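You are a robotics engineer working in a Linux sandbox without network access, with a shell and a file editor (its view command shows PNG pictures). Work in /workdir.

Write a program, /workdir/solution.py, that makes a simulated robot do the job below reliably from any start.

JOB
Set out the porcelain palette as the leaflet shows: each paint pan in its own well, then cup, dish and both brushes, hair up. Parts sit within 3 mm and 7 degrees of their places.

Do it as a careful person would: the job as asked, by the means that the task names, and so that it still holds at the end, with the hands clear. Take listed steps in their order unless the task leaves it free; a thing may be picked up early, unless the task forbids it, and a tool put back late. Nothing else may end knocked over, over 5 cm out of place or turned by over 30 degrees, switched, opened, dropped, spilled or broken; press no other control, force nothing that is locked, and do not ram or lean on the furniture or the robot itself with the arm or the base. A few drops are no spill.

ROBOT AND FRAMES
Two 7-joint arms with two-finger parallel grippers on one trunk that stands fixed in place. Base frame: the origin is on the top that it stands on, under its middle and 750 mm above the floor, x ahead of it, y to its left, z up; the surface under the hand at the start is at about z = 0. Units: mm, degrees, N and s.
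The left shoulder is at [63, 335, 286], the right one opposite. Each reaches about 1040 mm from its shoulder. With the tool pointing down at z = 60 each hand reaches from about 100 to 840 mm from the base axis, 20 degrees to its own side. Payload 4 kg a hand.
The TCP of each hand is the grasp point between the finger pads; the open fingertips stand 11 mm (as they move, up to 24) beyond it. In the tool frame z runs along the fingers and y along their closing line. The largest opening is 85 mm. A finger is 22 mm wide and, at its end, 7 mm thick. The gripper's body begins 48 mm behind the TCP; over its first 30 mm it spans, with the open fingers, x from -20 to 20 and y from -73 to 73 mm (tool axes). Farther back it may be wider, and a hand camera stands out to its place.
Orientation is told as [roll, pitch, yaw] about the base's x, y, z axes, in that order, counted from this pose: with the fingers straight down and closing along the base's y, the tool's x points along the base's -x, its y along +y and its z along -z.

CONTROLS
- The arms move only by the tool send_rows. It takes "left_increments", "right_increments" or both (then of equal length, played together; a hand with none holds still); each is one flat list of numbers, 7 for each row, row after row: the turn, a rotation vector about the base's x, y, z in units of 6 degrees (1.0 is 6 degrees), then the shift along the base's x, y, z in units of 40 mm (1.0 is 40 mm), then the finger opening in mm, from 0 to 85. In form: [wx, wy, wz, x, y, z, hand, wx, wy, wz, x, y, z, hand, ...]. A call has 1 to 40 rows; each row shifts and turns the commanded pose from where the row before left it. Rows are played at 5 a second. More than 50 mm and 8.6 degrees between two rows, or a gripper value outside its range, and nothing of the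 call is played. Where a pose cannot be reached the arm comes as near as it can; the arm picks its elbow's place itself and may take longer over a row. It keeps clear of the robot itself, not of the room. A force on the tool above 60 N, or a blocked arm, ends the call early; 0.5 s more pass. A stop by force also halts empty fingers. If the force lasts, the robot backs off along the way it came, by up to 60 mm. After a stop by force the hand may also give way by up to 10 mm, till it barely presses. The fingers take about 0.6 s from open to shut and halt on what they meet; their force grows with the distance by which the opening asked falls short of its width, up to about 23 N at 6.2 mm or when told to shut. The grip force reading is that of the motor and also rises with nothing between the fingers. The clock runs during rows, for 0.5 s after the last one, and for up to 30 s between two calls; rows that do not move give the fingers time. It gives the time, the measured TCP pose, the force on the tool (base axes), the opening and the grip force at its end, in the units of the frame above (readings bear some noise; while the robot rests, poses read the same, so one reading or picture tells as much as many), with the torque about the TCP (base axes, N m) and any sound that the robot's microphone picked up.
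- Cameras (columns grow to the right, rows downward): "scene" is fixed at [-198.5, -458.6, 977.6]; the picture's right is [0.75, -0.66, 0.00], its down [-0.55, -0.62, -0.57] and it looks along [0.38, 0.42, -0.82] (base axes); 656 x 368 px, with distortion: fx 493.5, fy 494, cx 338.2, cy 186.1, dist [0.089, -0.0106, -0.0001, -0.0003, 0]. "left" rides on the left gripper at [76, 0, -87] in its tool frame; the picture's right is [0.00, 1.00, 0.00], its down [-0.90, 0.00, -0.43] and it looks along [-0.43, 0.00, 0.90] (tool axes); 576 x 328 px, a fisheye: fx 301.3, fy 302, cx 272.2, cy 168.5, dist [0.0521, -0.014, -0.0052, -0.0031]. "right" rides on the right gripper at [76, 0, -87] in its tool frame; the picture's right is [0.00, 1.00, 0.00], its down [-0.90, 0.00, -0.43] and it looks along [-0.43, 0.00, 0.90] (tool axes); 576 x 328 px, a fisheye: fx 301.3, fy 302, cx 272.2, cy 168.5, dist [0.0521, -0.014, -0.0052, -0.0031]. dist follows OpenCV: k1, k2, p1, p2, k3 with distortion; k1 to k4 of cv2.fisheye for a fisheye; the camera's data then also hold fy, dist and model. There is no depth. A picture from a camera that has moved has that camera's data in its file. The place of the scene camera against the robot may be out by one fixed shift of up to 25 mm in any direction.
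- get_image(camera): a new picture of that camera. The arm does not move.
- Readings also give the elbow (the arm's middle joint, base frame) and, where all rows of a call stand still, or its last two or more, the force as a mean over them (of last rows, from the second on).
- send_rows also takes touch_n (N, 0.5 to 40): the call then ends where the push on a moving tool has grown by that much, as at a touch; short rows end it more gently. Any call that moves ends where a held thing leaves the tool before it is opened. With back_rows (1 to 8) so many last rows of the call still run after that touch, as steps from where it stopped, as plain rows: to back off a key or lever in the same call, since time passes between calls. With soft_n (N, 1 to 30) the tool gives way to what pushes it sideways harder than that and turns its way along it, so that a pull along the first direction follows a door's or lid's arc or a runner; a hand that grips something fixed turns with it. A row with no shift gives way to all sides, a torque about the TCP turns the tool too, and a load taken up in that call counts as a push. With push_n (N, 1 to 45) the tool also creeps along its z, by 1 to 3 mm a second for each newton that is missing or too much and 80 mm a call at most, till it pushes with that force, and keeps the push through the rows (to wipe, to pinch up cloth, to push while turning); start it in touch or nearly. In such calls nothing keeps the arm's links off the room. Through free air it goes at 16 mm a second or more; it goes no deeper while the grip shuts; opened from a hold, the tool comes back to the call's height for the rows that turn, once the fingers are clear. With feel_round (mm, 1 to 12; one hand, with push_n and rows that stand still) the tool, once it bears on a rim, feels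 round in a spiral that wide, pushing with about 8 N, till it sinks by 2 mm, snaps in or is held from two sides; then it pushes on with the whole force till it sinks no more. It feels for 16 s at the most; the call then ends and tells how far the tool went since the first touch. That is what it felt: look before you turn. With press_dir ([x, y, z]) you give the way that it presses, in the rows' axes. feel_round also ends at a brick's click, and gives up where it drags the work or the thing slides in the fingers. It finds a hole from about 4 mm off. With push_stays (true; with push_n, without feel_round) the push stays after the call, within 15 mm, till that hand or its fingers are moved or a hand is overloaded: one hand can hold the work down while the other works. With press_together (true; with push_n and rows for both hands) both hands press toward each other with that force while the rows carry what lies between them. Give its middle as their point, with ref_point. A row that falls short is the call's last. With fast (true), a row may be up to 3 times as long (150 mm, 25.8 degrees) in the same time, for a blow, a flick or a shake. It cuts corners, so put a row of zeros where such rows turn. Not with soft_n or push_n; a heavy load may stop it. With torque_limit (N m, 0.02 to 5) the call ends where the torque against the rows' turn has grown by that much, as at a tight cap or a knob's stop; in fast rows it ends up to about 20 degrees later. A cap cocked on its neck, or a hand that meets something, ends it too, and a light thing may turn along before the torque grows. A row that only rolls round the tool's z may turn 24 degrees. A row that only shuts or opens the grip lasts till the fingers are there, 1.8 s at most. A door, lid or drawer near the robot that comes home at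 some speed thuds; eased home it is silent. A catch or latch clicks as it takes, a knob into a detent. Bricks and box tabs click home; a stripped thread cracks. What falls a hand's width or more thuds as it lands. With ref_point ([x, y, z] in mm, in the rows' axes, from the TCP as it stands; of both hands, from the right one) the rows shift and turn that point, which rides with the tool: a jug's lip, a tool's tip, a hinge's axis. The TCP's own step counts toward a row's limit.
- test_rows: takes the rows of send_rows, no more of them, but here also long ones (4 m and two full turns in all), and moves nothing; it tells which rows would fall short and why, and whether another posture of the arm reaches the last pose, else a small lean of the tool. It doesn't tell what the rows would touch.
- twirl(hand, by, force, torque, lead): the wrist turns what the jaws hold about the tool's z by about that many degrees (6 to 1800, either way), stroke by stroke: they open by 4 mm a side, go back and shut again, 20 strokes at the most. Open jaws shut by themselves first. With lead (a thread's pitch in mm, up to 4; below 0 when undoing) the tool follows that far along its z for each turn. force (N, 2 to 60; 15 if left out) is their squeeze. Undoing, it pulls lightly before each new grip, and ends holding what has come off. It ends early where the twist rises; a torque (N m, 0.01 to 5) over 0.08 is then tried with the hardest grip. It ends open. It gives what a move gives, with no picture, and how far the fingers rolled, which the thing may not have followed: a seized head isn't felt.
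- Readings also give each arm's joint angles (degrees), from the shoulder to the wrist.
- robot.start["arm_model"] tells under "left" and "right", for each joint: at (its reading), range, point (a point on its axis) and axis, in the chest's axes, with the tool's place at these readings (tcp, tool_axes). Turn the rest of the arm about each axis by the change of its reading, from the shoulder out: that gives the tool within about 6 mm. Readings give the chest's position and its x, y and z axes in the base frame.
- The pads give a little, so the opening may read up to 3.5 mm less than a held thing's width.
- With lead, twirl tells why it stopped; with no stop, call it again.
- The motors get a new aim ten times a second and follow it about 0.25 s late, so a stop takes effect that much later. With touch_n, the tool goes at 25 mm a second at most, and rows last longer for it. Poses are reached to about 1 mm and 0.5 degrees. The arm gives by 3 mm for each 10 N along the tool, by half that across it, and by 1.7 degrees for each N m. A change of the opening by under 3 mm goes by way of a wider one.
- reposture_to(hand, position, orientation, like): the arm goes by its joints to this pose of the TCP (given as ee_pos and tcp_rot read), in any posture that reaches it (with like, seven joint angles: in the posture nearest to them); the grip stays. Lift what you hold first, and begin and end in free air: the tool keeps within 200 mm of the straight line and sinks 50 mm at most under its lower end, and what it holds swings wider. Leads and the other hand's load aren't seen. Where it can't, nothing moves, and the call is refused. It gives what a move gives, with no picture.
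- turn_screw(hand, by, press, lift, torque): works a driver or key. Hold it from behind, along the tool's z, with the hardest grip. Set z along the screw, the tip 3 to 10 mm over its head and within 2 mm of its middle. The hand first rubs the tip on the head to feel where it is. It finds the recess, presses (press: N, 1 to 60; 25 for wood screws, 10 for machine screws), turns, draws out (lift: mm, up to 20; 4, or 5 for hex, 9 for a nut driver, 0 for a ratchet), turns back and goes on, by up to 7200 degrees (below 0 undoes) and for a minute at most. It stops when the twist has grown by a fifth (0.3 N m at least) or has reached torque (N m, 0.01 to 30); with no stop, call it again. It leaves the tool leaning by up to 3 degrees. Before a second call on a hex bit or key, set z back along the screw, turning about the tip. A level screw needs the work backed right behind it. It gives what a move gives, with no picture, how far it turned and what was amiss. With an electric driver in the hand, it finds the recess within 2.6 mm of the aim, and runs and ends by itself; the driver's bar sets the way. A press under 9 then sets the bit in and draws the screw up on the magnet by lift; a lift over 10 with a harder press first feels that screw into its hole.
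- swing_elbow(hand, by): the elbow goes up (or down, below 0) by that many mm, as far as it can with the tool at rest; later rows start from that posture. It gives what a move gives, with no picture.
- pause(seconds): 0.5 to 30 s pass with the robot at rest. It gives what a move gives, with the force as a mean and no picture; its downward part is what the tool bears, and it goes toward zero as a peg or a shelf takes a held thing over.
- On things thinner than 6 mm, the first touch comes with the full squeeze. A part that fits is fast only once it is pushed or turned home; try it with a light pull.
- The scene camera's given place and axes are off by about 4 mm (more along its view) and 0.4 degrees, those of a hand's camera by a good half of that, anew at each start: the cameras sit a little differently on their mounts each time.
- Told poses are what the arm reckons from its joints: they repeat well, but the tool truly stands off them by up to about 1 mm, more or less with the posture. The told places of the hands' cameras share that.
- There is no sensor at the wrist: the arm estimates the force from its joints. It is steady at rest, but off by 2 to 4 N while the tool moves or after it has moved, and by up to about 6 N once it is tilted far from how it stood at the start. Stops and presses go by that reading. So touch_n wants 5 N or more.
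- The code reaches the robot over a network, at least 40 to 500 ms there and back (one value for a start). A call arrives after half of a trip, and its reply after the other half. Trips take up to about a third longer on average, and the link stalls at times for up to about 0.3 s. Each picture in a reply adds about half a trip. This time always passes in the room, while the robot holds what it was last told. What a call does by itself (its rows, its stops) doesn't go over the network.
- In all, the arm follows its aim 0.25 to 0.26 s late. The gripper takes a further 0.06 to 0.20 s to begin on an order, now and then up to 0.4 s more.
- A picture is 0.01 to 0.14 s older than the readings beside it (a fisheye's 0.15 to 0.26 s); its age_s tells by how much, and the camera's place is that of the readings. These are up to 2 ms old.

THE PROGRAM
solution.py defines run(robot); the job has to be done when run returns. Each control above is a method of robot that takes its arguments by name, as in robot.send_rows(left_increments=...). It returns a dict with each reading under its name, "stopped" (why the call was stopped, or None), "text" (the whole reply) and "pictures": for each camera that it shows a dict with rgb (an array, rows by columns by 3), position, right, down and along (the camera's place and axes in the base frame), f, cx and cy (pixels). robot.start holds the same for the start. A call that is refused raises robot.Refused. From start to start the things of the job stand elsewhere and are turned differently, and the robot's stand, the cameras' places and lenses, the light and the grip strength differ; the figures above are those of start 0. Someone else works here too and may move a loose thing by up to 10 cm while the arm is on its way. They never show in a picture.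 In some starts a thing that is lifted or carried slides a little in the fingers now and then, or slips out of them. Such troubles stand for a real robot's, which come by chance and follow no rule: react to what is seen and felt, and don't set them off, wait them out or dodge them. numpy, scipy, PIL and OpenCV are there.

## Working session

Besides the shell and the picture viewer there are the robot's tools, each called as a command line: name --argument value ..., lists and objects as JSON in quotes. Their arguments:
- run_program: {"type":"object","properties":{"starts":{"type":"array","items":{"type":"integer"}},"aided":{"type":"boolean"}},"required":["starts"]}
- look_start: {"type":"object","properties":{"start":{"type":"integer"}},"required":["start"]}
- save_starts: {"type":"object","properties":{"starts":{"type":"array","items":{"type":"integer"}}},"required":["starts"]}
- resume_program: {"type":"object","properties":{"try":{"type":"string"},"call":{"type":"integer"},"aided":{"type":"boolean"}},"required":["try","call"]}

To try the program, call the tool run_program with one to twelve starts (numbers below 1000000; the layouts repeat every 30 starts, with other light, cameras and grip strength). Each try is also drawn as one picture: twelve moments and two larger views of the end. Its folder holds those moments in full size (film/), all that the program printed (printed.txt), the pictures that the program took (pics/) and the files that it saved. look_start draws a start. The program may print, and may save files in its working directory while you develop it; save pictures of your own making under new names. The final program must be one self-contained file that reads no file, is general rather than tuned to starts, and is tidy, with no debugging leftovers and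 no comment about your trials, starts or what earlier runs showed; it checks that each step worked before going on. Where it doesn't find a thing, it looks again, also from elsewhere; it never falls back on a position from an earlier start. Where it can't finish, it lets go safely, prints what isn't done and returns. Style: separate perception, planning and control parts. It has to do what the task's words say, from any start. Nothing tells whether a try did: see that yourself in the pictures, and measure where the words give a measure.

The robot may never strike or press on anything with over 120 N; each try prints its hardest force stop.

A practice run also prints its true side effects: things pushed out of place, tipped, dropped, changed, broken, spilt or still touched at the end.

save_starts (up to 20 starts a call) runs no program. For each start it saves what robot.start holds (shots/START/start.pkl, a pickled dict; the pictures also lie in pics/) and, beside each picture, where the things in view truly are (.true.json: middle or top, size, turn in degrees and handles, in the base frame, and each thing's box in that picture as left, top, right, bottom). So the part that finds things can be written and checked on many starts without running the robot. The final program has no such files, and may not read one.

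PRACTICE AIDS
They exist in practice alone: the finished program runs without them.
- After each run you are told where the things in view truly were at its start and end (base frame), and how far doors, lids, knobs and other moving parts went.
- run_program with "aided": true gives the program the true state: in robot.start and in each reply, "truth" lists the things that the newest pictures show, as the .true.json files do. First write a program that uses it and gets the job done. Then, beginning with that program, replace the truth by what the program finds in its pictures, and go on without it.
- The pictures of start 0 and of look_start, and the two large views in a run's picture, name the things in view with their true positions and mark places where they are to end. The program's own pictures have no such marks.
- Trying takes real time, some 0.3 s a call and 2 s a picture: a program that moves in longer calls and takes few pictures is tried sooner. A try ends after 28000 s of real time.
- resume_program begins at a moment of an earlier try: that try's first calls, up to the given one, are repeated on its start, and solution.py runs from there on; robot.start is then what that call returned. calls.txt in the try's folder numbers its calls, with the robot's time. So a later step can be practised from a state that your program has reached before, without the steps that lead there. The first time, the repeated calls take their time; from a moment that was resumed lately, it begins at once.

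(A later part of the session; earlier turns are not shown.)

```bash
cd /workdir && cat dev/hooks.py dev/drops.py dev/lib.py dev/brief.py dev/build.py dev/ed.py
```

```text
# ---- dev hooks
import pickle as _pk, time as _time, traceback as _tb
_LOG=[]; _STATE={'n':0,'t':0}; _F=[]
np.set_printoptions(suppress=True,precision=2,linewidth=220)
_print=print
def print(*a): _F.append(' '.join(str(x) for x in a))
def _six(a,b):
    d=inverse(a)@b; return np.r_[d[:3,3],Rotation.from_matrix(d[:3,:3]).as_rotvec(degrees=True)]
def _true(v,name):
    words=name.split()
    for t in v.truth or ():
        if all(w in t['name'] for w in words): return t
def _look2(self):
    r=self.robot.get_image(camera=self.side); _STATE['n']+=1
    v=View(self.camera,self.pose,self.width,r["pictures"][self.side]['rgb']); v.n=_STATE['n']; v.truth=r.get('truth'); v.side=self.side
    _LOG.append(('look',v.n,self.side,self.width,self.pose,self.camera.mount.copy(),v.truth,_STATE.get('name')))
    for t in v.truth or ():
        o=_POS.get(t['name']); _POS[t['name']]=t
        if o and np.linalg.norm(np.subtract(o['centre'],t['centre']))>4 and not all(w in t['name'] for w in _STATE.get('carried','-').split()): print('   MOVED pic',v.n,t['name'],o['centre'],o['yaw'],'->',t['centre'],t['yaw'],t['tilt'])
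    return v
_POS={}
Hand.look=_look2
_send=Hand.send
def _send2(self,rows,**o):
    s=_send(self,rows,**o); _STATE['t']=self.reply['time_s']
    if s and (('touch_n' not in o and 'push_n' not in o) or 'as much as was asked' not in s and 'sank' not in s): print('   STOP',self.side,_STATE['t'],s,self.stance,self.width)
    for k in self.reply:
        if 'sound' in k and self.reply[k]: print('   SOUND',_STATE['t'],self.reply[k])
    return s
Hand.send=_send2
def _cf2(self,path):
    class R:
        Refused=self.robot.Refused
        def test_rows(_,**k):
            t=real.test_rows(**k)
            if 'every row is in reach' not in t: print('   cannot follow',self.side,self.stance.round(),'to',np.round(path[-1]),len(path),np.round(self.reading('joint angles')),str(t.get('text',t))[:260].replace('\n',' '))
            return t
    real=self.robot; self.robot=R()
    try: return _cf(self,path)
    finally: self.robot=real
_cf=Hand.can_follow; Hand.can_follow=_cf2
_unw=Hand.unwind
def _unw2(self):
    j=np.round(self.reading('joint angles')); _unw(self); print('   unwind',self.side,j,np.round(self.reading('joint angles')))
Hand.unwind=_unw2
def _note(self,what,*f):
    if what=='held':
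        v,hand,fit=f; load=hand.load; new=inverse(v.tool)@fit.pose; first=not hasattr(load,'seen'); _STATE['carried']=_STATE['name']; load.seen=1; what='gripped' if first else 'over seat'
        t=_true(v,_STATE['name']); k=load.part.kind
        tr='' if t is None else ('true-est',carry(inverse(v.tool),t['centre'])-carry(new,Z*k.size[2]/2),'tilt',t['tilt'])
        print('  ',what,'pic',v.n,'w',hand.width,'d',(new-load.held)[:3,3],turn_between(load.held,new),fit.agreeing,fit.in_view,*tr)
        _LOG.append((what,v.n,k.name,load.held.copy(),new,self.world.palette.copy(),list(self.world.placed)))
    elif what=='placed':
        t=_true(f[0],f[1]); _STATE['carried']='-'; print('   placed pic',f[0].n,t and (carry(inverse(self.world.seat(f[1])),t['centre']),t['tilt']))
        _LOG.append((what,f[0].n,f[1],self.world.palette.copy(),list(self.world.placed)))
    elif what=='stray':
        vs,name,point,pose=f; t=next((t for v in vs if (t:=_true(v,name))),None); k=SEATS[name][0]
        print('   stray pics',[v.n for v in vs],pose is not None and (carry(pose,Z*k.size[2]/2),round(tilt_of(pose))),'share',_STATE.get('share'),'true',t and (t['centre'],t['tilt']))
        _LOG.append((what,[v.n for v in vs],name,point,pose,self.world.palette.copy(),list(self.world.placed),[(p.kind.name,p.pose,p.name,p.misfits,p.trust,p.astray) for p in self.world.parts],self.world.rest))
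    elif what=='lost':
        print('   lost pic',f[0].n,f[1].stance,_true(f[0],_STATE['name']))
    else: print('  ',what,*[x[:70] if isinstance(x,str) else x for x in f])
Job.note=_note
_pick=Job.pick_up
def _pick2(self,hand,grasp):
    print('   pick',hand.side,grasp.stance,grasp.opening,'pic',_STATE['n'],'j3',hand.reading('joint angles')[2]); _LOG.append(('pick',_STATE['n'],grasp.part.kind.name,grasp.part.pose.copy())); return _pick(self,hand,grasp)
Job.pick_up=_pick2
_so=Job.set_out
def _so2(self,name,*a):
    print(name,_STATE['t']); _STATE['name']=name; return _so(self,name,*a)
Job.set_out=_so2
_cc=Job.calibrate_camera
def _cc2(self,side):
    _cc(self,side); print('   cal',side,self.world.palette[:3,3],round(yaw_of(self.world.palette),2),self.hands[side].camera.mount[:3,3])
Job.calibrate_camera=_cc2
_fp=fit_pose; _LAST=[]
def fit_pose(*a,**k):
    f=_fp(*a,**k); _LAST.append(f); del _LAST[:-3]; return f
_sp=World.sight_palette
def _sp2(self,view,blockers=()):
    old=self.palette; p=_sp(self,view,blockers); a,b=_LAST[-2:]
    if not _STATE.get('quiet'): print('   pal',a.agreeing,a.in_view,b.agreeing,b.in_view,None if p is None else _six(old,p))
    return p
World.sight_palette=_sp2
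_se=World.seating
def _se2(self,view,name):
    _STATE['quiet']=1; r=_se(self,view,name); _STATE['quiet']=0; f=_LAST[-1]; print('   seating',name,r,'pic',view.n,f.agreeing,f.in_view,_six(self.seat(name),f.pose)); return r
World.seating=_se2
_fs=fit_stray
def fit_stray(maps,kind):
    p,s=_fs(maps,kind); _STATE['share']=round(s,2)
    if len(maps)==1: print('   glimpse pic',_STATE['n'],carry(p,Z*kind.size[2]/2),round(tilt_of(p)),round(s,2))
    return p,s
_rv=Job.review
def _rv2(self):
    print('review',_STATE['t']); _rv(self)
Job.review=_rv2
_run=run
def run(robot):
    jobs=[]; init=Job.__init__
    def init2(self,r): init(self,r); jobs.append(self)
    Job.__init__=init2
    try: _run(robot)
    except BaseException: print(_tb.format_exc()); _print('CRASH')
    w=jobs[0].world
    _pk.dump((_LOG,w and (w.table,w.leaflet,w.palette)),open('log.pkl','wb')); print('END',_STATE['t'],w and len(w.placed),'cpu',round(_time.process_time()))
    open('log.txt','w').write('\n'.join(_F)+'\n')

# ---- dev: injected drops
import random as _rnd
_P,_PT,_PB=0.3,0.12,0.5
_carry=Job.carry; _dropped=set()
def _carry2(self,hand,release):
    name=_STATE['name']; u=_rnd.random(); p=_P if 'pan' in name else _PB
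    if name in _dropped or u>p+_PT: return _carry(self,hand,release)
    _dropped.add(name); tumble=u>p and 'pan' in name
    hand.move([raised(hand.stance,LIFT)],step=15.0,settle=0)
    send=hand.send
    def send2(rows,**o):
        del hand.send
        k=min(int(len(rows)*_rnd.uniform(0,1)**0.6*(0.5 if tumble else 1)),len(rows)-1,30); w=hand.width+16
        if tumble:
            s=send(rows[:k]+hand.still(1)); st=hand.stance+(0,0,10,0,0); st[4]+=_rnd.uniform(45,70); st[4]=min(st[4],65); hand.move([st],step=20.0); rows=hand.still(5); k=0
        rows=[list(r) for r in (rows+hand.still(5))[:k+5]]
        for r in rows[k:k+2]: r[6]=w
        s=send(rows+hand.still(3)); print('   INJECT',name,'tumble' if tumble else '',hand.stance,hand.width); return s
    hand.send=send2
    try: self.travel(hand,hand.load.waiting(release),then=[release])
    finally: hand.__dict__.pop('send',None)
Job.carry=_carry2
import glob,json,sys,time,pickle
sys.path.insert(0,'/workdir/dev')
exec(''.join(open(f).read() for f in sorted(glob.glob('/workdir/src/*.py'))),globals())
from truth import truth
from sheet import sheet
np.set_printoptions(suppress=True,precision=2,linewidth=200)
TOLD=make_pose((76,0,-87),Rotation.from_matrix(np.array([[0,1,0],[-.9042,0,-.427],[-.427,0,.9042]]).T).as_matrix())
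def pic(path):
    path=path.replace('.png',''); j=json.load(open(path+'.json')); j['rgb']=cv2.imread(path+'.png')[:,:,::-1].copy(); return j
def view(path,mount=None,opening=85,tool=None,camera=None):
    j=pic(path); told=Camera(j,np.eye(4)).mount
    if tool is None: tool=told@inverse(TOLD)
    if camera is None:
        camera=Camera(j,tool)
        if mount is not None: camera.mount=mount
    v=View(camera,tool,opening,j['rgb']); v.path=path; return v
def draw(v,pts=(),scale=1,im=None,col=(255,0,0)):
    if im is None: im=cv2.resize(v.rgb[:,:,::-1].astype(np.uint8),None,fx=scale,fy=scale,interpolation=cv2.INTER_CUBIC)
    if len(pts):
        for p in v.project(np.array(pts).reshape(-1,3)): cv2.circle(im,tuple(int(round(a*16)) for a in (p+.5)*scale-.5),10,col,-1,16,4)
    return im
def box_points(b,n=25):
    P=[]
    for ax in range(3):
        for s in itertools.product((1,-1),(1,-1)):
            for t in np.linspace(-1,1,n):
                q=list(s); q.insert(ax,t); P.append(np.array(q)*b.half)
    return carry(b.pose,P)
def outline_points(v,kind,pose,filled=()):
    sh=partial(palette_shape,filled) if kind is PALETTE else SHAPES[kind]
    return carry(pose,visible_edges(v,sh,pose,())[0][:,0])
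class Run:
    def __init__(s,d):
        d='/workdir/runs/'+d; s.d=d; s.log,s.room=pickle.load(open(d+'/log.pkl','rb'))
        s.files=[f for f in sorted(glob.glob(d+'/pics/*.png'),key=lambda f:int(f.split('/')[-1].split('_')[0])) if '/000_' not in f and 'scene' not in f]
        s.looks={e[1]:e for e in s.log if e[0]=='look'}
        s.err={e[2]:e[5] for e in s.looks.values()}
    def view(s,n):
        e=s.looks[n]; v=view(s.files[n-1],s.err[e[2]].copy(),e[3],e[4]); v.truth=e[6]; v.name=e[7]; v.side=e[2]; v.n=n; return v
    def of(s,what): return [e for e in s.log if e[0]==what]
KINDS={k.name:k for k in (PAN,CUP,DISH,BRUSH)}
def crop(v,point,size,scale,sets):
    im=None
    for pts,col in sets: im=draw(v,pts,scale,im,col)
    if im is None: im=draw(v,(),scale)
    c=(v.project(np.array(point))*scale).astype(int); h=int(size*scale/2); im=cv2.copyMakeBorder(im,h,h,h,h,0)
    return im[max(c[1],0):max(c[1],0)+2*h,max(c[0],0):max(c[0],0)+2*h].copy()
def six(a,b):
    d=inverse(a)@b; return np.r_[d[:3,3],Rotation.from_matrix(d[:3,:3]).as_rotvec(degrees=True)]
import sys,glob,re
for d in sorted(glob.glob(f'/workdir/runs/{sys.argv[1]}_start*'),key=lambda d:int(d.split('start')[1])):
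    L=open(d+'/log.txt').read().splitlines(); out=[]
    felt=sum(l.startswith('   felt') for l in L); touch=sum(l.startswith('   touch') for l in L)
    L=[l for l in L if 'as much as was asked' not in l]
    for i,l in enumerate(L):
        if l.startswith('Traceback'): out+=[x.strip()[:110] for x in L[i:] if 'solution.py' not in x and '^^' not in x and '~~' not in x][-7:-2]; break
        if re.match(r'[a-z ]+: ',l) and not l.startswith(' ') or any(k in l for k in ('STOP','SOUND','MOVED','Giving','Not parked','Not done','INJECT','stray pics')) or re.match(r'   seating .* (False|None)',l): out.append(l.strip()[:170])
    short=[]
    for o in out:
        if short and short[-1][0]==o: short[-1][1]+=1
        else: short.append([o,1])
    print(d.split('/')[-1],L[-1],f'felt {felt}/{touch}'); [print('    ',o,f'x{n}' if n>1 else '') for o,n in short]
import glob,sys,re
s=''.join(open(f).read() for f in sorted(glob.glob('/workdir/src/*.py')))
if '--dev' in sys.argv: s+=open('/workdir/dev/hooks.py').read()
else:
    s=s.replace('    def note(self, *facts):\n        pass\n\n','')
    s=re.sub(r'(?m)^ +self\.note\(.*\n','',s)
if '--drops' in sys.argv: s+=open('/workdir/dev/drops.py').read()
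compile(s,'solution.py','exec'); open('/workdir/solution.py','w').write(s); print(len(s.splitlines()),'lines')
def edit(p,*pairs):
    p='/workdir/'+p; s=open(p).read()
    for a,b in pairs:
        if isinstance(a,tuple):
            i=s.index(a[0]); j=s.index(a[1],i) if a[1] else len(s); s=s[:i]+b+s[j:]
        else:
            assert s.count(a)==1,(p,a,s.count(a)); s=s.replace(a,b)
    open(p,'w').write(s)
```

```bash
cd /workdir && wc -l runs/013_start*/log.txt && python3 dev/brief.py 013 > /tmp/b13.txt; wc /tmp/b13.txt; grep -n "^013" /tmp/b13.txt; awk '/^013_start41/,/^013_start45/' /tmp/b13.txt | cut -c1-190
```

```text
   694 runs/013_start33/log.txt
   678 runs/013_start36/log.txt
   385 runs/013_start41/log.txt
   685 runs/013_start45/log.txt
  2442 total
  488  6267 37453 /tmp/b13.txt
1:013_start33 END 4526.2 12 cpu 352 felt 3/14
170:013_start36 END 3896.0 13 cpu 445 felt 1/13
338:013_start41 END 1731.2 15 cpu 125 felt 1/16
382:013_start45 END 3607.5 12 cpu 458 felt 3/14
013_start41 END 1731.2 15 cpu 125 felt 1/16
     INJECT red pan tumble [ 157.3  -132.6    93.2  -139.08   53.  ] 0.0 
     red pan: it slipped from the fingers 
     stray pics [31, 32, 33] False share 0.01 true ([-2.0, -142.0, 8.0], 0) 
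     stray pics [36, 37, 38] False share 0.01 true ([-2.0, -142.0, 8.0], 0) 
     stray pics [40, 41] False share 0.1 true ([-2.0, -142.0, 8.0], 0) 
     stray pics [43, 44] False share 0.25 true ([-2.0, -142.0, 8.0], 0) 
     INJECT purple pan  [258.6  51.9  83.7 -95.6   0. ] 0.0 
     purple pan: it slipped from the fingers 
     stray pics [57, 58, 59] (array([292.01,  84.22,  22.98]), 5) share 0.65 true ([293.0, 84.0, 24.0], 0) 
     INJECT blue pan  [217.   57.6  83.2 -96.   -0.1] 0.0 
     blue pan: it slipped from the fingers 
     stray pics [68, 69, 70] (array([218.91,  61.69,  22.76]), 2) share 0.68 true ([219.0, 61.0, 24.0], 0) 
     INJECT teal pan  [426.3  86.7  83.1 -95.5  -0.1] 0.0 
     teal pan: it slipped from the fingers 
     stray pics [79, 80, 81] (array([425.1 ,  87.38,  18.86]), 18) share 0.62 true ([426.0, 87.0, 20.0], 21) 
     INJECT ochre pan  [464.9 -74.4  83.2  92.4  -0.1] 0.0 
     ochre pan: it slipped from the fingers 
     INJECT grey pan  [276.5  193.2   85.5   89.63  10.  ] 0.0 
     grey pan: it slipped from the fingers 
     seating yellow pan False pic 115 20 40 [ 0.12  0.19 -0.09 -0.03 -0.02  0.12] 
     seating grey pan False pic 115 20 40 [-0.34  1.02 -0.05 -0.03 -0.02 -0.13] 
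     INJECT cup  [406.  -22.7 100.3  24.1   0. ] 0.0 
     cup: it slipped from the fingers 
     stray pics [126, 127, 128] (array([407.86,   6.42,  50.75]), 40) share 0.35 true ([406.0, -5.0, 41.0], 0) 
     cup: it isn't where it was seen 
     seating yellow pan False pic 134 20 40 [ 0.11  0.4  -0.3  -0.02 -0.01  0.32] 
     seating grey pan False pic 134 20 40 [-0.38  0.96 -0.27 -0.02 -0.01 -0.04] 
     INJECT dish  [287.8  40.1  92.9   4.5   0.2] 0.0 
     dish: it slipped from the fingers 
     stray pics [145, 146, 147] (array([213.11, 145.77,  24.54]), 35) share 0.64 true ([214.0, 146.0, 22.0], 36) 
     INJECT red brush  [ 321.5  -192.    114.2   -16.82    5.  ] 0.0 
     red brush: it slipped from the fingers 
     red brush: it doesn't go into its seat 
     INJECT black brush  [165.3   45.6  155.2  -44.85  60.  ] 0.0 
     black brush: it slipped from the fingers 
     stray pics [170, 171, 172] (array([   8.77, -133.91,    7.2 ]), 89) share 0.8 true None 
     black brush: no hand can take it to its place x2
     stray pics [175, 176, 177] (array([   9.48, -134.85,    6.15]), 90) share 0.76 true None 
     black brush: it isn't where it was seen 
     black brush: no hand can take it to its place x4
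     seating pink pan False pic 183 20 40 [-0.43  0.1   0.33 -0.01 -0.04  0.34] 
     black brush: no hand can take it to its place x16
     Not done: black brush 
013_start45 END 3607.5 12 cpu 458 felt 3/14
```

```bash
cd /workdir && awk '/^013_start45/,0' /tmp/b13.txt | cut -c1-170 | awk '{ if ($0 ~ /stray pics.*False/) {n++; if (n>3) next} else n=0; print}'
```

```text
013_start45 END 3607.5 12 cpu 458 felt 3/14
     orange pan: the fingers closed to 0.0 mm 
     MOVED pic 25 orange paint pan [137.0, 431.0, 8.0] -17.0 -> [133.0, 339.0, 8.0] -12.0 0 
     stray pics [25, 26, 27] False share 0.0 true ([133.0, 339.0, 8.0], 0) 
     orange pan: no hand can take it to its place 
     orange pan: it isn't where it was seen 
     orange pan: no hand can take it to its place x5
     INJECT pink pan  [310.9  90.   83.5  -0.2   0.3] 0.0 
     pink pan: it slipped from the fingers 
     stray pics [43, 44, 45] False share 0.14 true ([312.0, 89.0, 22.0], 20) 
     stray pics [47, 48, 49] False share 0.13 true ([312.0, 89.0, 22.0], 20) 
     stray pics [51, 52, 53] (array([311.79,  89.81,  21.05]), 21) share 0.31 true ([312.0, 89.0, 22.0], 20) 
     INJECT purple pan  [340.1  359.5   84.6   33.28 -10.  ] 0.0 
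     purple pan: it slipped from the fingers 
     INJECT green pan  [261.5  172.7   85.     0.05 -10.2 ] 0.0 
     green pan: it slipped from the fingers 
     stray pics [79, 80, 81] (array([259.18, 168.32,  19.28]), 22) share 0.57 true ([259.0, 169.0, 21.0], 26) 
     INJECT ochre pan  [262.2  128.5   84.8    0.38  -9.8 ] 0.0 
     ochre pan: it slipped from the fingers 
     stray pics [90, 91, 92] (array([250.89, 123.37,  23.43]), 7) share 0.68 true ([251.0, 122.0, 24.0], 0) 
     INJECT brown pan tumble [212.7  135.7   93.4   65.65  56.9 ] 0.0 
     brown pan: it slipped from the fingers 
     brown pan: it doesn't go into its seat 
     seating brown pan False pic 109 20 40 [ 0.56  0.37 -0.13  0.03  0.   -0.46] 
     seating brown pan False pic 110 25 32 [ 0.01  3.85  0.17 -0.01  0.05  0.49] 
     seating brown pan False pic 111 20 40 [ 0.52 -0.81  0.11  0.05 -0.01  0.07] 
     seating brown pan False pic 112 20 40 [ 0.62  0.2  -0.1   0.08  0.05 -0.22] 
     brown pan: it isn't in its seat 
     stray pics [114, 115, 116] False share 0.07 true ([260.0, 89.0, 17.0], 180) 
     stray pics [118, 119, 120] False share 0.09 true ([260.0, 89.0, 17.0], 180) 
     stray pics [122, 123, 124] False share 0.07 true ([260.0, 89.0, 17.0], 180) 
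     INJECT grey pan  [259.9  47.9  84.2   0.2   0. ] 0.0 
     grey pan: it slipped from the fingers 
     stray pics [173, 174, 175] False share 0.07 true ([260.0, 48.0, 17.0], 0) 
     stray pics [177, 178, 179] False share 0.13 true ([260.0, 48.0, 17.0], 0) 
     stray pics [183, 184, 185] False share 0.0 true ([260.0, 48.0, 17.0], 0) 
     INJECT black pan tumble [387.3  147.8   89.3  -10.15  29.5 ] 0.0 
     black pan: it slipped from the fingers 
     orange pan: no hand can take it to its place x8
     stray pics [215, 216, 217] False share 0.08 true ([260.0, 89.0, 17.0], 180) 
     stray pics [219, 220, 221] False share 0.05 true ([260.0, 89.0, 17.0], 180) 
     stray pics [223, 224, 225] False share 0.09 true ([260.0, 89.0, 17.0], 180) 
     stray pics [278, 279, 280] (array([558.18, -97.07,  17.13]), 113) share 0.25 true ([260.0, 48.0, 17.0], 0) 
     grey pan: no hand can take it to its place 
     stray pics [282, 283, 284] False share 0.15 true ([260.0, 48.0, 17.0], 0) 
     stray pics [286, 287, 288] False share 0.1 true ([260.0, 48.0, 17.0], 0) 
     stray pics [292, 293, 294] False share 0.13 true ([260.0, 48.0, 17.0], 0) 
     seating yellow pan False pic 317 20 40 [ 0.55  0.59  0.08 -0.04  0.06  0.25] 
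     seating pink pan False pic 317 20 40 [ 0.15  0.69 -0.05 -0.03  0.05  0.43] 
     orange pan: no hand can take it to its place x8
     stray pics [335, 336, 337] False share 0.02 true ([260.0, 89.0, 17.0], 180) 
     stray pics [339, 340, 341] False share 0.03 true ([260.0, 89.0, 17.0], 180) 
     stray pics [343, 344, 345] False share 0.07 true ([260.0, 89.0, 17.0], 180) 
     brown pan: it isn't where it was seen 
     brown pan: the right arm refused: it found no way there; nothing moved 
     stray pics [377, 378, 379] False share 0.04 true ([260.0, 89.0, 17.0], 180) 
     stray pics [382, 383, 384] False share 0.04 true ([260.0, 89.0, 17.0], 180) 
     stray pics [387, 388, 389] False share 0.09 true ([260.0, 89.0, 17.0], 180) 
     seating yellow pan False pic 461 20 40 [ 0.62  0.61 -0.03 -0.02  0.06 -0.45] 
     dish: no hand can take it to its place x8
     seating cup False pic 477 27 84 [-0.79 -0.68 -0.05 -0.04  0.02  0.  ] 
     dish: no hand can take it to its place x8
     seating cup False pic 489 25 84 [-0.72 -0.56  0.14 -0.05  0.03  0.  ] 
     dish: no hand can take it to its place x8
     seating cup False pic 501 25 84 [-0.71 -0.57 -0.23 -0.02  0.02  0.  ] 
     INJECT black brush  [310.7   26.2  165.3  -14.96  51.8 ] 0.0 
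     black brush: it slipped from the fingers 
     stray pics [513, 514, 515] (array([409.86, -91.37,   6.94]), 90) share 0.75 true None 
     seating pink pan None pic 520 19 21 [ 4.85  0.75 -0.36 -0.02  0.05  1.13] 
     seating ochre pan None pic 520 16 18 [ 5.7   0.57 -0.33 -0.02  0.05  0.35] 
     seating cup False pic 520 27 84 [-0.97 -0.49 -0.33 -0.01  0.02  0.  ] 
     Not done: orange pan, brown pan, grey pan, dish 
```

```bash
cd /workdir && awk '/^013_start33/,/^013_start41/' /tmp/b13.txt | cut -c1-170 | awk '{ if ($0 ~ /stray pics.*False/) {n++; if (n>2) next} else n=0; print}' | grep -v "20 40 " | sed 's/array//g; s/  */ /g'
```

```text
013_start33 END 4526.2 12 cpu 352 felt 3/14
 MOVED pic 12 porcelain palette [388.0, 62.0, 23.0] -91.0 -> [366.0, 139.0, 23.0] -92.0 0 
 INJECT orange pan [341.5 183.8 83.5 -6.1 0.2] 0.0 
 orange pan: it slipped from the fingers 
 stray pics [27, 28, 29] (([237.72, 103.08, 12.76]), 81) share 0.66 true ([238.0, 103.0, 11.0], 90) 
 INJECT teal pan [309.2 243.1 83.1 -1.7 0.1] 0.0 
 teal pan: it slipped from the fingers 
 stray pics [57, 58, 59] (([303.53, 232.51, 22.46]), 4) share 0.68 true ([303.0, 232.0, 24.0], 0) 
 INJECT green pan [307. 202.4 83.7 -1.9 -0.1] 0.0 
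 green pan: it slipped from the fingers 
 stray pics [68, 69, 70] False share 0.19 true ([292.0, 123.0, 24.0], 180) 
 stray pics [72, 73, 74] False share 0.09 true ([292.0, 123.0, 24.0], 180) 
 green pan: it isn't where it was seen 
 stray pics [128, 129, 130] False share 0.09 true ([292.0, 123.0, 24.0], 180) 
 stray pics [132, 133, 134] False share 0.0 true ([292.0, 123.0, 24.0], 180) 
 MOVED pic 154 black paint pan [546.0, 248.0, 8.0] 31.0 -> [543.0, 307.0, 8.0] 3.0 0 
 MOVED pic 157 black paint pan [543.0, 307.0, 8.0] 3.0 -> [544.0, 312.0, 8.0] 2.0 0 
 stray pics [155, 156, 157] (([573.3 , 208.34, 37.08]), 167) share 0.87 true ([292.0, 123.0, 24.0], 180) 
 green pan: no hand can take it to its place 
 STOP left 1212.6 stopped in row 14 (left hand): the force on the tool passed its limit at 60 N (the readings are from after the stop); the commanded pose is now the 
 green pan: the left hand was held up on its way: stopped in row 14 (left hand): the force on the tool passed its limit at 60 N (the readings are from after the stop)
 MOVED pic 159 black paint pan [544.0, 312.0, 8.0] 2.0 -> [548.0, 323.0, 8.0] 4.0 0 
 STOP left 1222.6 stopped in row 16 (left hand): the force on the tool passed its limit at 60 N (the readings are from after the stop); the commanded pose is now the 
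 green pan: the left hand was held up on its way: stopped in row 16 (left hand): the force on the tool passed its limit at 60 N (the readings are from after the stop)
 STOP left 1232.3 stopped in row 14 (left hand): the force on the tool passed its limit at 60 N (the readings are from after the stop); the commanded pose is now the 
 green pan: the left hand was held up on its way: stopped in row 14 (left hand): the force on the tool passed its limit at 60 N (the readings are from after the stop)
 green pan: the left hand was held up on its way: None x2
 INJECT ochre pan tumble [385.5 18.8 94.1 7.79 64.9 ] 0.0 
 ochre pan: it slipped from the fingers 
 stray pics [166, 167, 168] (([408.08, -15.06, 11.63]), 94) share 0.84 true ([409.0, -15.0, 11.0], 90) 
 ochre pan: no hand can take it to its place 
 stray pics [170, 171, 172] (([408.47, -15.36, 11.62]), 93) share 0.84 true ([409.0, -15.0, 11.0], 90) 
 ochre pan: no hand can take it to its place 
 stray pics [174, 175, 176] (([408.35, -15.43, 11.76]), 93) share 0.83 true ([409.0, -15.0, 11.0], 90) 
 ochre pan: no hand can take it to its place 
 stray pics [178, 179, 180] (([408.47, -15.39, 11.48]), 93) share 0.84 true ([409.0, -15.0, 11.0], 90) 
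 ochre pan: no hand can take it to its place 
 stray pics [182, 183, 184] (([408.3 , -15.06, 11.59]), 94) share 0.84 true ([409.0, -15.0, 11.0], 90) 
 ochre pan: no hand can take it to its place 
 stray pics [186, 187, 188] (([408.55, -15.06, 11.26]), 94) share 0.84 true ([409.0, -15.0, 11.0], 90) 
 ochre pan: no hand can take it to its place 
 stray pics [190, 191, 192] (([408.09, -15.48, 11.49]), 93) share 0.84 true ([409.0, -15.0, 11.0], 90) 
 ochre pan: no hand can take it to its place 
 brown pan: it doesn't go into its seat 
 INJECT brown pan [ 182. -111.9 83.2 -82.2 -0.2] 0.0 
 brown pan: it slipped from the fingers 
 brown pan: it doesn't go into its seat x7
 INJECT grey pan [304.4 78.9 83.9 -1.7 -0.1] 0.0 
 grey pan: it slipped from the fingers 
 stray pics [223, 224, 225] (([405.95, -16.58, 16.71]), 122) share 0.41 true ([340.0, 178.0, 28.0], 51) 
 MOVED pic 226 ochre paint pan [409.0, -15.0, 11.0] -146.0 -> [385.0, -48.0, 11.0] -155.0 90 
 grey pan: it isn't where it was seen 
 stray pics [228, 229, 230] (([381.27, -49.71, 15.41]), 120) share 0.41 true ([340.0, 178.0, 28.0], 51) 
 MOVED pic 231 ochre paint pan [385.0, -48.0, 11.0] -155.0 -> [380.0, -53.0, 11.0] 22.0 90 
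 grey pan: it isn't where it was seen 
 stray pics [233, 234, 235] (([376.97, -52.79, 12.78]), 109) share 0.39 true ([340.0, 178.0, 28.0], 51) 
 grey pan: no hand can take it to its place 
 stray pics [237, 238, 239] (([377.77, -52.85, 11.59]), 103) share 0.36 true ([340.0, 178.0, 28.0], 51) 
 MOVED pic 240 ochre paint pan [380.0, -53.0, 11.0] 22.0 -> [377.0, -53.0, 8.0] -158.0 0 
 grey pan: close up, it has another colour 
 black pan: it isn't where it was seen 
 green pan: the left hand was held up on its way: None x7
 STOP left 2179.7 stopped in row 20 (left hand): the force on the tool passed its limit at 61 N (the readings are from after the stop); the commanded pose is now the 
 green pan: the left hand was held up on its way: stopped in row 20 (left hand): the force on the tool passed its limit at 61 N (the readings are from after the stop)
 MOVED pic 265 green paint pan [290.0, 122.0, 24.0] 123.0 -> [288.0, 118.0, 24.0] 122.0 180 
 brown pan: it doesn't go into its seat x8
 stray pics [291, 292, 293] (([505.64, -21.7 , 37.73]), 162) share 0.71 true ([342.0, 178.0, 28.0], 46) 
 grey pan: the fingers met something on their way down 
 stray pics [294, 295, 296] (([519.41, -33.37, 20.51]), 151) share 0.66 true ([342.0, 178.0, 28.0], 46) 
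 grey pan: the fingers met something on their way down 
 stray pics [297, 298, 299] (([534.33, -71.27, 12.46]), 101) share 0.43 true ([342.0, 178.0, 28.0], 46) 
 grey pan: no hand can take it to its place 
 stray pics [301, 302, 303] (([538.67, -91.34, 12.72]), 110) share 0.31 true ([342.0, 178.0, 28.0], 46) 
 grey pan: the fingers closed to 0.0 mm 
 stray pics [304, 305, 306] False share 0.0 true ([342.0, 178.0, 28.0], 46) 
 grey pan: the fingers closed to 0.0 mm 
 stray pics [307, 308, 309] False share 0.0 true ([342.0, 178.0, 28.0], 46) 
 grey pan: the fingers closed to 0.0 mm 
 stray pics [310, 311, 312] False share 0.0 true ([342.0, 178.0, 28.0], 46) 
 grey pan: the fingers closed to 0.0 mm 
 stray pics [313, 314, 315] False share 0.0 true ([342.0, 178.0, 28.0], 46) 
 grey pan: the fingers closed to 0.0 mm 
 stray pics [316, 317, 318] False share 0.0 true ([342.0, 178.0, 28.0], 46) 
 STOP left 2944.3 stopped in row 21 (left hand): the force on the tool passed its limit at 60 N (the readings are from after the stop); the commanded pose is now the 
 green pan: the left hand was held up on its way: stopped in row 21 (left hand): the force on the tool passed its limit at 60 N (the readings are from after the stop)
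 green pan: the left hand was held up on its way: None x6
 stray pics [329, 330, 331] False share 0.23 true ([288.0, 119.0, 24.0], 180) 
 stray pics [333, 334, 335] (([585.43, 218.33, 41.86]), 141) share 0.91 true ([288.0, 119.0, 24.0], 180) 
 green pan: the fingers met something on their way down 
 stray pics [336, 337, 338] (([583.12, 227.52, 39.7 ]), 141) share 0.94 true ([288.0, 119.0, 24.0], 180) 
 brown pan: it doesn't go into its seat x8
 grey pan: the fingers closed to 0.0 mm 
 stray pics [363, 364, 365] False share 0.0 true ([342.0, 178.0, 28.0], 46) 
 grey pan: the fingers closed to 0.0 mm 
 stray pics [366, 367, 368] False share 0.0 true ([342.0, 178.0, 28.0], 46) 
 grey pan: the fingers closed to 0.0 mm 
 stray pics [369, 370, 371] False share 0.0 true ([342.0, 178.0, 28.0], 46) 
 grey pan: the fingers closed to 0.0 mm 
 stray pics [372, 373, 374] False share 0.0 true ([342.0, 178.0, 28.0], 46) 
 grey pan: the fingers closed to 0.0 mm 
 stray pics [375, 376, 377] False share 0.0 true ([342.0, 178.0, 28.0], 46) 
 grey pan: the fingers closed to 0.0 mm 
 stray pics [378, 379, 380] False share 0.0 true ([342.0, 178.0, 28.0], 46) 
 grey pan: the fingers closed to 0.0 mm 
 stray pics [381, 382, 383] False share 0.0 true ([342.0, 178.0, 28.0], 46) 
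 grey pan: the fingers closed to 0.0 mm 
 stray pics [384, 385, 386] False share 0.0 true ([342.0, 178.0, 28.0], 46) 
 seating yellow pan False pic 387 19 40 [ 0.73 0.76 0.46 -0.04 0.04 0.75] 
 INJECT cup [419.6 229.4 101.2 -31.9 0.3] 0.0 
 cup: it slipped from the fingers 
 stray pics [395, 396, 397] (([421.22, 257.47, 55.91]), 21) share 0.36 true ([427.0, 263.0, 41.0], 0) 
 cup: it isn't where it was seen 
 seating cup False pic 403 35 84 [-2.28 1.14 -0. -0.01 0.02 -0. ] 
 seating cup False pic 404 27 84 [-3.14 0.55 0.15 -0.02 -0.04 0. ] 
 seating cup False pic 405 28 84 [-0.65 -0.23 0.29 -0.06 -0.06 0. ] 
 seating cup False pic 406 37 84 [-1.69 0.55 0.12 -0.04 -0.02 -0. ] 
 cup: it isn't in its seat 
 stray pics [408, 409, 410] (([419.19, 233.78, 43.77]), 28) share 0.49 true ([421.0, 235.0, 40.0], 17) 
 MOVED pic 411 water cup [421.0, 235.0, 40.0] -83.0 -> [395.0, -77.0, 25.0] -82.0 0 
 seating cup False pic 415 21 84 [-0.14 1.01 0.2 -0.05 -0. 0. ] 
 INJECT dish [393.9 161.7 95.5 86.3 0.2] 0.0 
 dish: it slipped from the fingers 
 stray pics [423, 424, 425] (([266.53, 198.82, 22.71]), 27) share 0.62 true ([266.0, 199.0, 20.0], 28) 
 seating cup False pic 430 22 84 [-0.42 0.94 0.46 0.01 0.01 -0. ] 
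 INJECT red brush [306.4 -89.7 122.9 -25.3 14.9] 0.0 
 red brush: it slipped from the fingers 
 red brush: it doesn't go into its seat 
 INJECT black brush [358.7 52. 172.7 -14.91 45.1 ] 0.0 
 black brush: it slipped from the fingers 
 stray pics [449, 450, 451] False share 0.14 true None 
 stray pics [453, 454, 455] False share 0.12 true None 
 stray pics [457, 458, 459] (([428.17, 61.03, 22.25]), 81) share 0.35 true None 
 black brush: no hand can take it to its place 
 stray pics [461, 462, 463] False share 0.13 true None 
 stray pics [465, 466, 467] False share 0.12 true None 
 black brush: the right hand was held up on its way: None 
 stray pics [469, 470, 471] False share 0.15 true None 
 stray pics [473, 474, 475] False share 0.11 true None 
 stray pics [477, 478, 479] (([456.85, 78.21, 17.43]), 100) share 0.49 true None 
 black brush: no hand can take it to its place 
 stray pics [481, 482, 483] False share 0.13 true None 
 stray pics [485, 486, 487] (([655.04, 261.55, 37.4 ]), 84) share 0.28 true None 
 STOP left 4504.8 stopped in row 12 (left hand): the force on the tool passed its limit at 60 N (the readings are from after the stop); the commanded pose is now the 
 black brush: the left hand was held up on its way: stopped in row 12 (left hand): the force on the tool passed its limit at 60 N (the readings are from after the sto
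 black brush: the left hand was held up on its way: None 
 STOP left 4509.7 stopped in row 2 (left hand): the force on the tool passed its limit at 64 N (the readings are from after the stop); the commanded pose is now the m
 black brush: something is in the way 
 Giving up: the left hand was held up on its way: None 
 Not parked: the left hand was held up on its way: None 
 Not done: green pan, brown pan, grey pan, black brush 
013_start36 END 3896.0 13 cpu 445 felt 1/13
 INJECT yellow pan [264.3 248.8 83.4 11.2 -0.1] 0.0 
 yellow pan: it slipped from the fingers 
 stray pics [23, 24, 25] False share 0.14 true ([258.0, 239.0, 24.0], 0) 
 stray pics [27, 28, 29] (([259.07, 241.02, 22.86]), 11) share 0.39 true ([258.0, 239.0, 24.0], 0) 
 INJECT red pan [279.7 169.3 83.5 10.9 -0.2] 0.0 
 red pan: it slipped from the fingers 
 red pan: it isn't where it was seen 
 stray pics [44, 45, 46] False share 0.07 true ([307.0, 100.0, 24.0], 0) 
 stray pics [49, 50, 51] False share 0.05 true ([307.0, 100.0, 24.0], 0) 
 stray pics [54, 55, 56] (([307.68, 97.93, 21.93]), 14) share 0.6 true ([307.0, 100.0, 24.0], 0) 
 INJECT purple pan tumble [ 91.1 416.3 81.5 64.4 -27.6] 0.0 
 purple pan: it slipped from the fingers 
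 stray pics [69, 70, 71] (([ 92.6 , 421.13, 18.27]), 90) share 0.57 true ([93.0, 421.0, 16.0], 90) 
 purple pan: no hand can take it to its place 
 stray pics [73, 74, 75] (([ 92.69, 421.14, 18.26]), 90) share 0.56 true ([93.0, 421.0, 16.0], 90) 
 purple pan: no hand can take it to its place 
 stray pics [77, 78, 79] (([ 92.72, 420.83, 17.56]), 89) share 0.6 true ([93.0, 421.0, 16.0], 90) 
 purple pan: no hand can take it to its place 
 stray pics [81, 82, 83] (([ 92.7 , 420.9 , 18.68]), 89) share 0.57 true ([93.0, 421.0, 16.0], 90) 
 purple pan: no hand can take it to its place 
 stray pics [85, 86, 87] (([ 93.2 , 421.19, 18.63]), 90) share 0.55 true ([93.0, 421.0, 16.0], 90) 
 purple pan: no hand can take it to its place 
 stray pics [89, 90, 91] (([ 91.98, 421.74, 18.04]), 92) share 0.6 true ([93.0, 421.0, 16.0], 90) 
 purple pan: no hand can take it to its place 
 stray pics [93, 94, 95] (([ 92.61, 421.39, 18.7 ]), 90) share 0.56 true ([93.0, 421.0, 16.0], 90) 
 purple pan: no hand can take it to its place 
 INJECT teal pan tumble [437.8 493. 95.9 50.5 28. ] 0.0 
 teal pan: it slipped from the fingers 
 stray pics [109, 110, 111] False share 0.13 true ([490.0, 558.0, 8.0], 180) 
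 stray pics [114, 115, 116] False share 0.09 true ([490.0, 558.0, 8.0], 180) 
 stray pics [122, 123, 124] (([ 91.7 , 420.75, 17.24]), 90) share 0.61 true ([490.0, 558.0, 8.0], 180) 
 teal pan: no hand can take it to its place 
 stray pics [126, 127, 128] (([ 92.42, 420.8 , 18.13]), 93) share 0.56 true ([490.0, 558.0, 8.0], 180) 
 teal pan: no hand can take it to its place 
 stray pics [130, 131, 132] (([ 92.18, 420.98, 18.27]), 92) share 0.58 true ([490.0, 558.0, 8.0], 180) 
 teal pan: no hand can take it to its place 
 stray pics [134, 135, 136] (([ 92.33, 421.28, 18.31]), 91) share 0.56 true ([490.0, 558.0, 8.0], 180) 
 teal pan: no hand can take it to its place 
 stray pics [138, 139, 140] (([ 92.88, 420.87, 18.12]), 92) share 0.55 true ([490.0, 558.0, 8.0], 180) 
 teal pan: no hand can take it to its place 
 stray pics [147, 148, 149] False share 0.12 true ([490.0, 558.0, 8.0], 180) 
 stray pics [151, 152, 153] (([ 92.2 , 420.42, 18.63]), 89) share 0.64 true ([490.0, 558.0, 8.0], 180) 
 teal pan: no hand can take it to its place 
 stray pics [155, 156, 157] (([ 92.36, 421.31, 18.82]), 90) share 0.58 true ([490.0, 558.0, 8.0], 180) 
 teal pan: no hand can take it to its place 
 INJECT green pan [221.4 199. 84.1 11.3 -0.1] 0.0 
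 green pan: it slipped from the fingers 
 stray pics [162, 163, 164] (([224.61, 186.59, 22.18]), 2) share 0.65 true ([225.0, 186.0, 24.0], 0) 
 INJECT brown pan [240.5 119.4 83.9 11.42 -10. ] 0.0 
 brown pan: it slipped from the fingers 
 stray pics [179, 180, 181] (([238.22, 100.82, 21.95]), 2) share 0.62 true ([238.0, 100.0, 24.0], 0) 
 seating grey pan False pic 206 33 40 [-2.04 0.09 0.13 0.01 0.05 -0.24] 
 stray pics [213, 214, 215] False share 0.19 true ([93.0, 421.0, 16.0], 90) 
 stray pics [217, 218, 219] (([ 92.75, 421.64, 18.86]), 90) share 0.6 true ([93.0, 421.0, 16.0], 90) 
 purple pan: no hand can take it to its place 
 stray pics [221, 222, 223] (([ 92.62, 421.18, 18.31]), 90) share 0.61 true ([93.0, 421.0, 16.0], 90) 
 purple pan: no hand can take it to its place 
 stray pics [225, 226, 227] (([ 92.97, 421.24, 19.19]), 90) share 0.58 true ([93.0, 421.0, 16.0], 90) 
 purple pan: no hand can take it to its place 
 stray pics [229, 230, 231] (([ 92.81, 421.57, 19.15]), 91) share 0.59 true ([93.0, 421.0, 16.0], 90) 
 purple pan: no hand can take it to its place 
 stray pics [233, 234, 235] (([ 92.71, 420.31, 18.53]), 87) share 0.59 true ([93.0, 421.0, 16.0], 90) 
 purple pan: no hand can take it to its place 
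 stray pics [237, 238, 239] (([ 92.72, 420.98, 18.53]), 90) share 0.58 true ([93.0, 421.0, 16.0], 90) 
 purple pan: no hand can take it to its place 
 stray pics [241, 242, 243] (([ 92.28, 421.38, 17.85]), 89) share 0.67 true ([93.0, 421.0, 16.0], 90) 
 purple pan: no hand can take it to its place 
 stray pics [245, 246, 247] (([ 92.55, 421.45, 18.43]), 91) share 0.58 true ([93.0, 421.0, 16.0], 90) 
 purple pan: no hand can take it to its place 
 stray pics [249, 250, 251] (([ 93.09, 420.36, 18.46]), 90) share 0.53 true ([490.0, 558.0, 8.0], 180) 
 teal pan: no hand can take it to its place 
 stray pics [253, 254, 255] (([ 92.37, 421.32, 18.11]), 94) share 0.56 true ([490.0, 558.0, 8.0], 180) 
 teal pan: no hand can take it to its place 
 stray pics [262, 263, 264] False share 0.17 true ([490.0, 558.0, 8.0], 180) 
 stray pics [267, 268, 269] False share 0.22 true ([490.0, 558.0, 8.0], 180) 
 stray pics [312, 313, 314] (([ 93.05, 421.28, 18.82]), 90) share 0.58 true ([93.0, 421.0, 16.0], 90) 
 purple pan: no hand can take it to its place 
 stray pics [316, 317, 318] (([ 93.03, 421.07, 18.51]), 89) share 0.6 true ([93.0, 421.0, 16.0], 90) 
 purple pan: no hand can take it to its place 
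 stray pics [320, 321, 322] (([ 93.08, 421.12, 18.37]), 91) share 0.59 true ([93.0, 421.0, 16.0], 90) 
 purple pan: no hand can take it to its place 
 stray pics [324, 325, 326] (([ 92.25, 421.37, 18.4 ]), 91) share 0.59 true ([93.0, 421.0, 16.0], 90) 
 purple pan: no hand can take it to its place 
 stray pics [328, 329, 330] (([ 93.08, 420.95, 18.33]), 91) share 0.61 true ([93.0, 421.0, 16.0], 90) 
 purple pan: no hand can take it to its place 
 stray pics [332, 333, 334] (([ 93.12, 421.23, 18.32]), 91) share 0.57 true ([93.0, 421.0, 16.0], 90) 
 purple pan: no hand can take it to its place 
 stray pics [336, 337, 338] (([ 92.26, 421.55, 18.34]), 91) share 0.56 true ([93.0, 421.0, 16.0], 90) 
 purple pan: no hand can take it to its place 
 stray pics [340, 341, 342] (([ 92.74, 421.29, 18.57]), 90) share 0.58 true ([93.0, 421.0, 16.0], 90) 
 purple pan: no hand can take it to its place 
 stray pics [349, 350, 351] False share 0.13 true ([490.0, 558.0, 8.0], 180) 
 stray pics [354, 355, 356] (([ 92.45, 421.38, 17.87]), 92) share 0.6 true ([490.0, 558.0, 8.0], 180) 
 teal pan: no hand can take it to its place 
 stray pics [358, 359, 360] (([ 91.91, 420.76, 18.46]), 91) share 0.56 true ([490.0, 558.0, 8.0], 180) 
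 teal pan: no hand can take it to its place 
 stray pics [362, 363, 364] (([ 92.63, 421.47, 18.01]), 93) share 0.52 true ([490.0, 558.0, 8.0], 180) 
 teal pan: no hand can take it to its place 
 stray pics [366, 367, 368] (([ 92.85, 421.67, 18.38]), 94) share 0.57 true ([490.0, 558.0, 8.0], 180) 
 teal pan: no hand can take it to its place 
 stray pics [370, 371, 372] (([ 92.13, 420.15, 17.82]), 89) share 0.56 true ([490.0, 558.0, 8.0], 180) 
 teal pan: no hand can take it to its place 
 stray pics [374, 375, 376] (([ 92.08, 420.24, 17.15]), 90) share 0.57 true ([490.0, 558.0, 8.0], 180) 
 teal pan: no hand can take it to its place 
 stray pics [378, 379, 380] (([ 92.34, 421.22, 18.15]), 92) share 0.52 true ([490.0, 558.0, 8.0], 180) 
 teal pan: no hand can take it to its place 
 stray pics [382, 383, 384] (([ 92.57, 420.3 , 17.22]), 90) share 0.56 true ([490.0, 558.0, 8.0], 180) 
 teal pan: no hand can take it to its place 
 seating grey pan False pic 385 18 40 [ 0.7 -5.5 0.01 -0.01 0.04 1.02] 
 INJECT cup [329.6 272.9 102.9 26.35 -9.9 ] 0.0 
 cup: it slipped from the fingers 
 stray pics [396, 397, 398] (([369.63, 430.94, 30.47]), 25) share 0.6 true ([369.0, 430.0, 25.0], 90) 
 cup: it isn't where it was seen 
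 stray pics [401, 402, 403] (([393.3 , 362.06, 28.79]), 94) share 0.57 true ([394.0, 359.0, 25.0], 90) 
 seating yellow pan False pic 408 19 40 [ 1.37 0.98 -0.09 -0.02 0.03 0.53] 
 seating cup False pic 408 24 84 [-0.47 0.76 -0.02 -0. 0.02 0. ] 
 INJECT dish [338.2 177.6 95.2 -79.2 0. ] 0.0 
 dish: it slipped from the fingers 
 stray pics [427, 428, 429] False share 0.22 true ([345.0, 207.0, 39.0], 55) 
 seating cup False pic 448 22 84 [-1.09 0.59 0.35 0.01 0.02 -0. ] 
 stray pics [467, 468, 469] False share 0.22 true ([345.0, 207.0, 39.0], 55) 
 seating yellow pan False pic 488 19 40 [ 0.56 0.76 0.21 0.02 0.03 -0.11] 
 seating cup False pic 488 23 84 [0.17 1.18 0.21 0.01 0.02 0. ] 
 seating cup False pic 499 42 84 [ 0.41 -0.01 0.22 -0.02 -0.03 0. ] 
 stray pics [504, 505, 506] False share 0.24 true ([345.0, 207.0, 39.0], 55) 
 seating yellow pan False pic 525 19 40 [ 0.76 0.55 0.29 -0.02 0.04 -0.78] 
 seating cup False pic 525 22 84 [-0.44 0.84 0.27 -0. 0.02 0. ] 
 INJECT black brush [ 302.1 26.2 155. -149.8 -60. ] 0.0 
 black brush: it slipped from the fingers 
 stray pics [552, 553, 554] (([389.43, -42.61, 4.06]), 90) share 0.68 true ([388.0, -42.0, 4.0], 90) 
 seating orange pan False pic 559 19 32 [ 0.98 5.11 0.41 -0.02 0.04 0.06] 
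 seating red pan None pic 559 13 13 [-0.44 1.17 0.39 -0. 0.04 0.53] 
 seating pink pan False pic 559 17 31 [ 0.32 5.16 0.39 -0.03 0.04 -0.77] 
 seating ochre pan False pic 559 17 25 [ 1.02 6.24 0.39 -0.03 0.04 0.09] 
 seating brown pan None pic 559 11 11 [-0.59 1.42 0.37 -0.01 0.04 0.4 ] 
 seating cup False pic 559 26 84 [-0.42 0.85 0.47 0.01 0.03 -0. ] 
 Not done: purple pan, teal pan, dish 
013_start41 END 1731.2 15 cpu 125 felt 1/16
```

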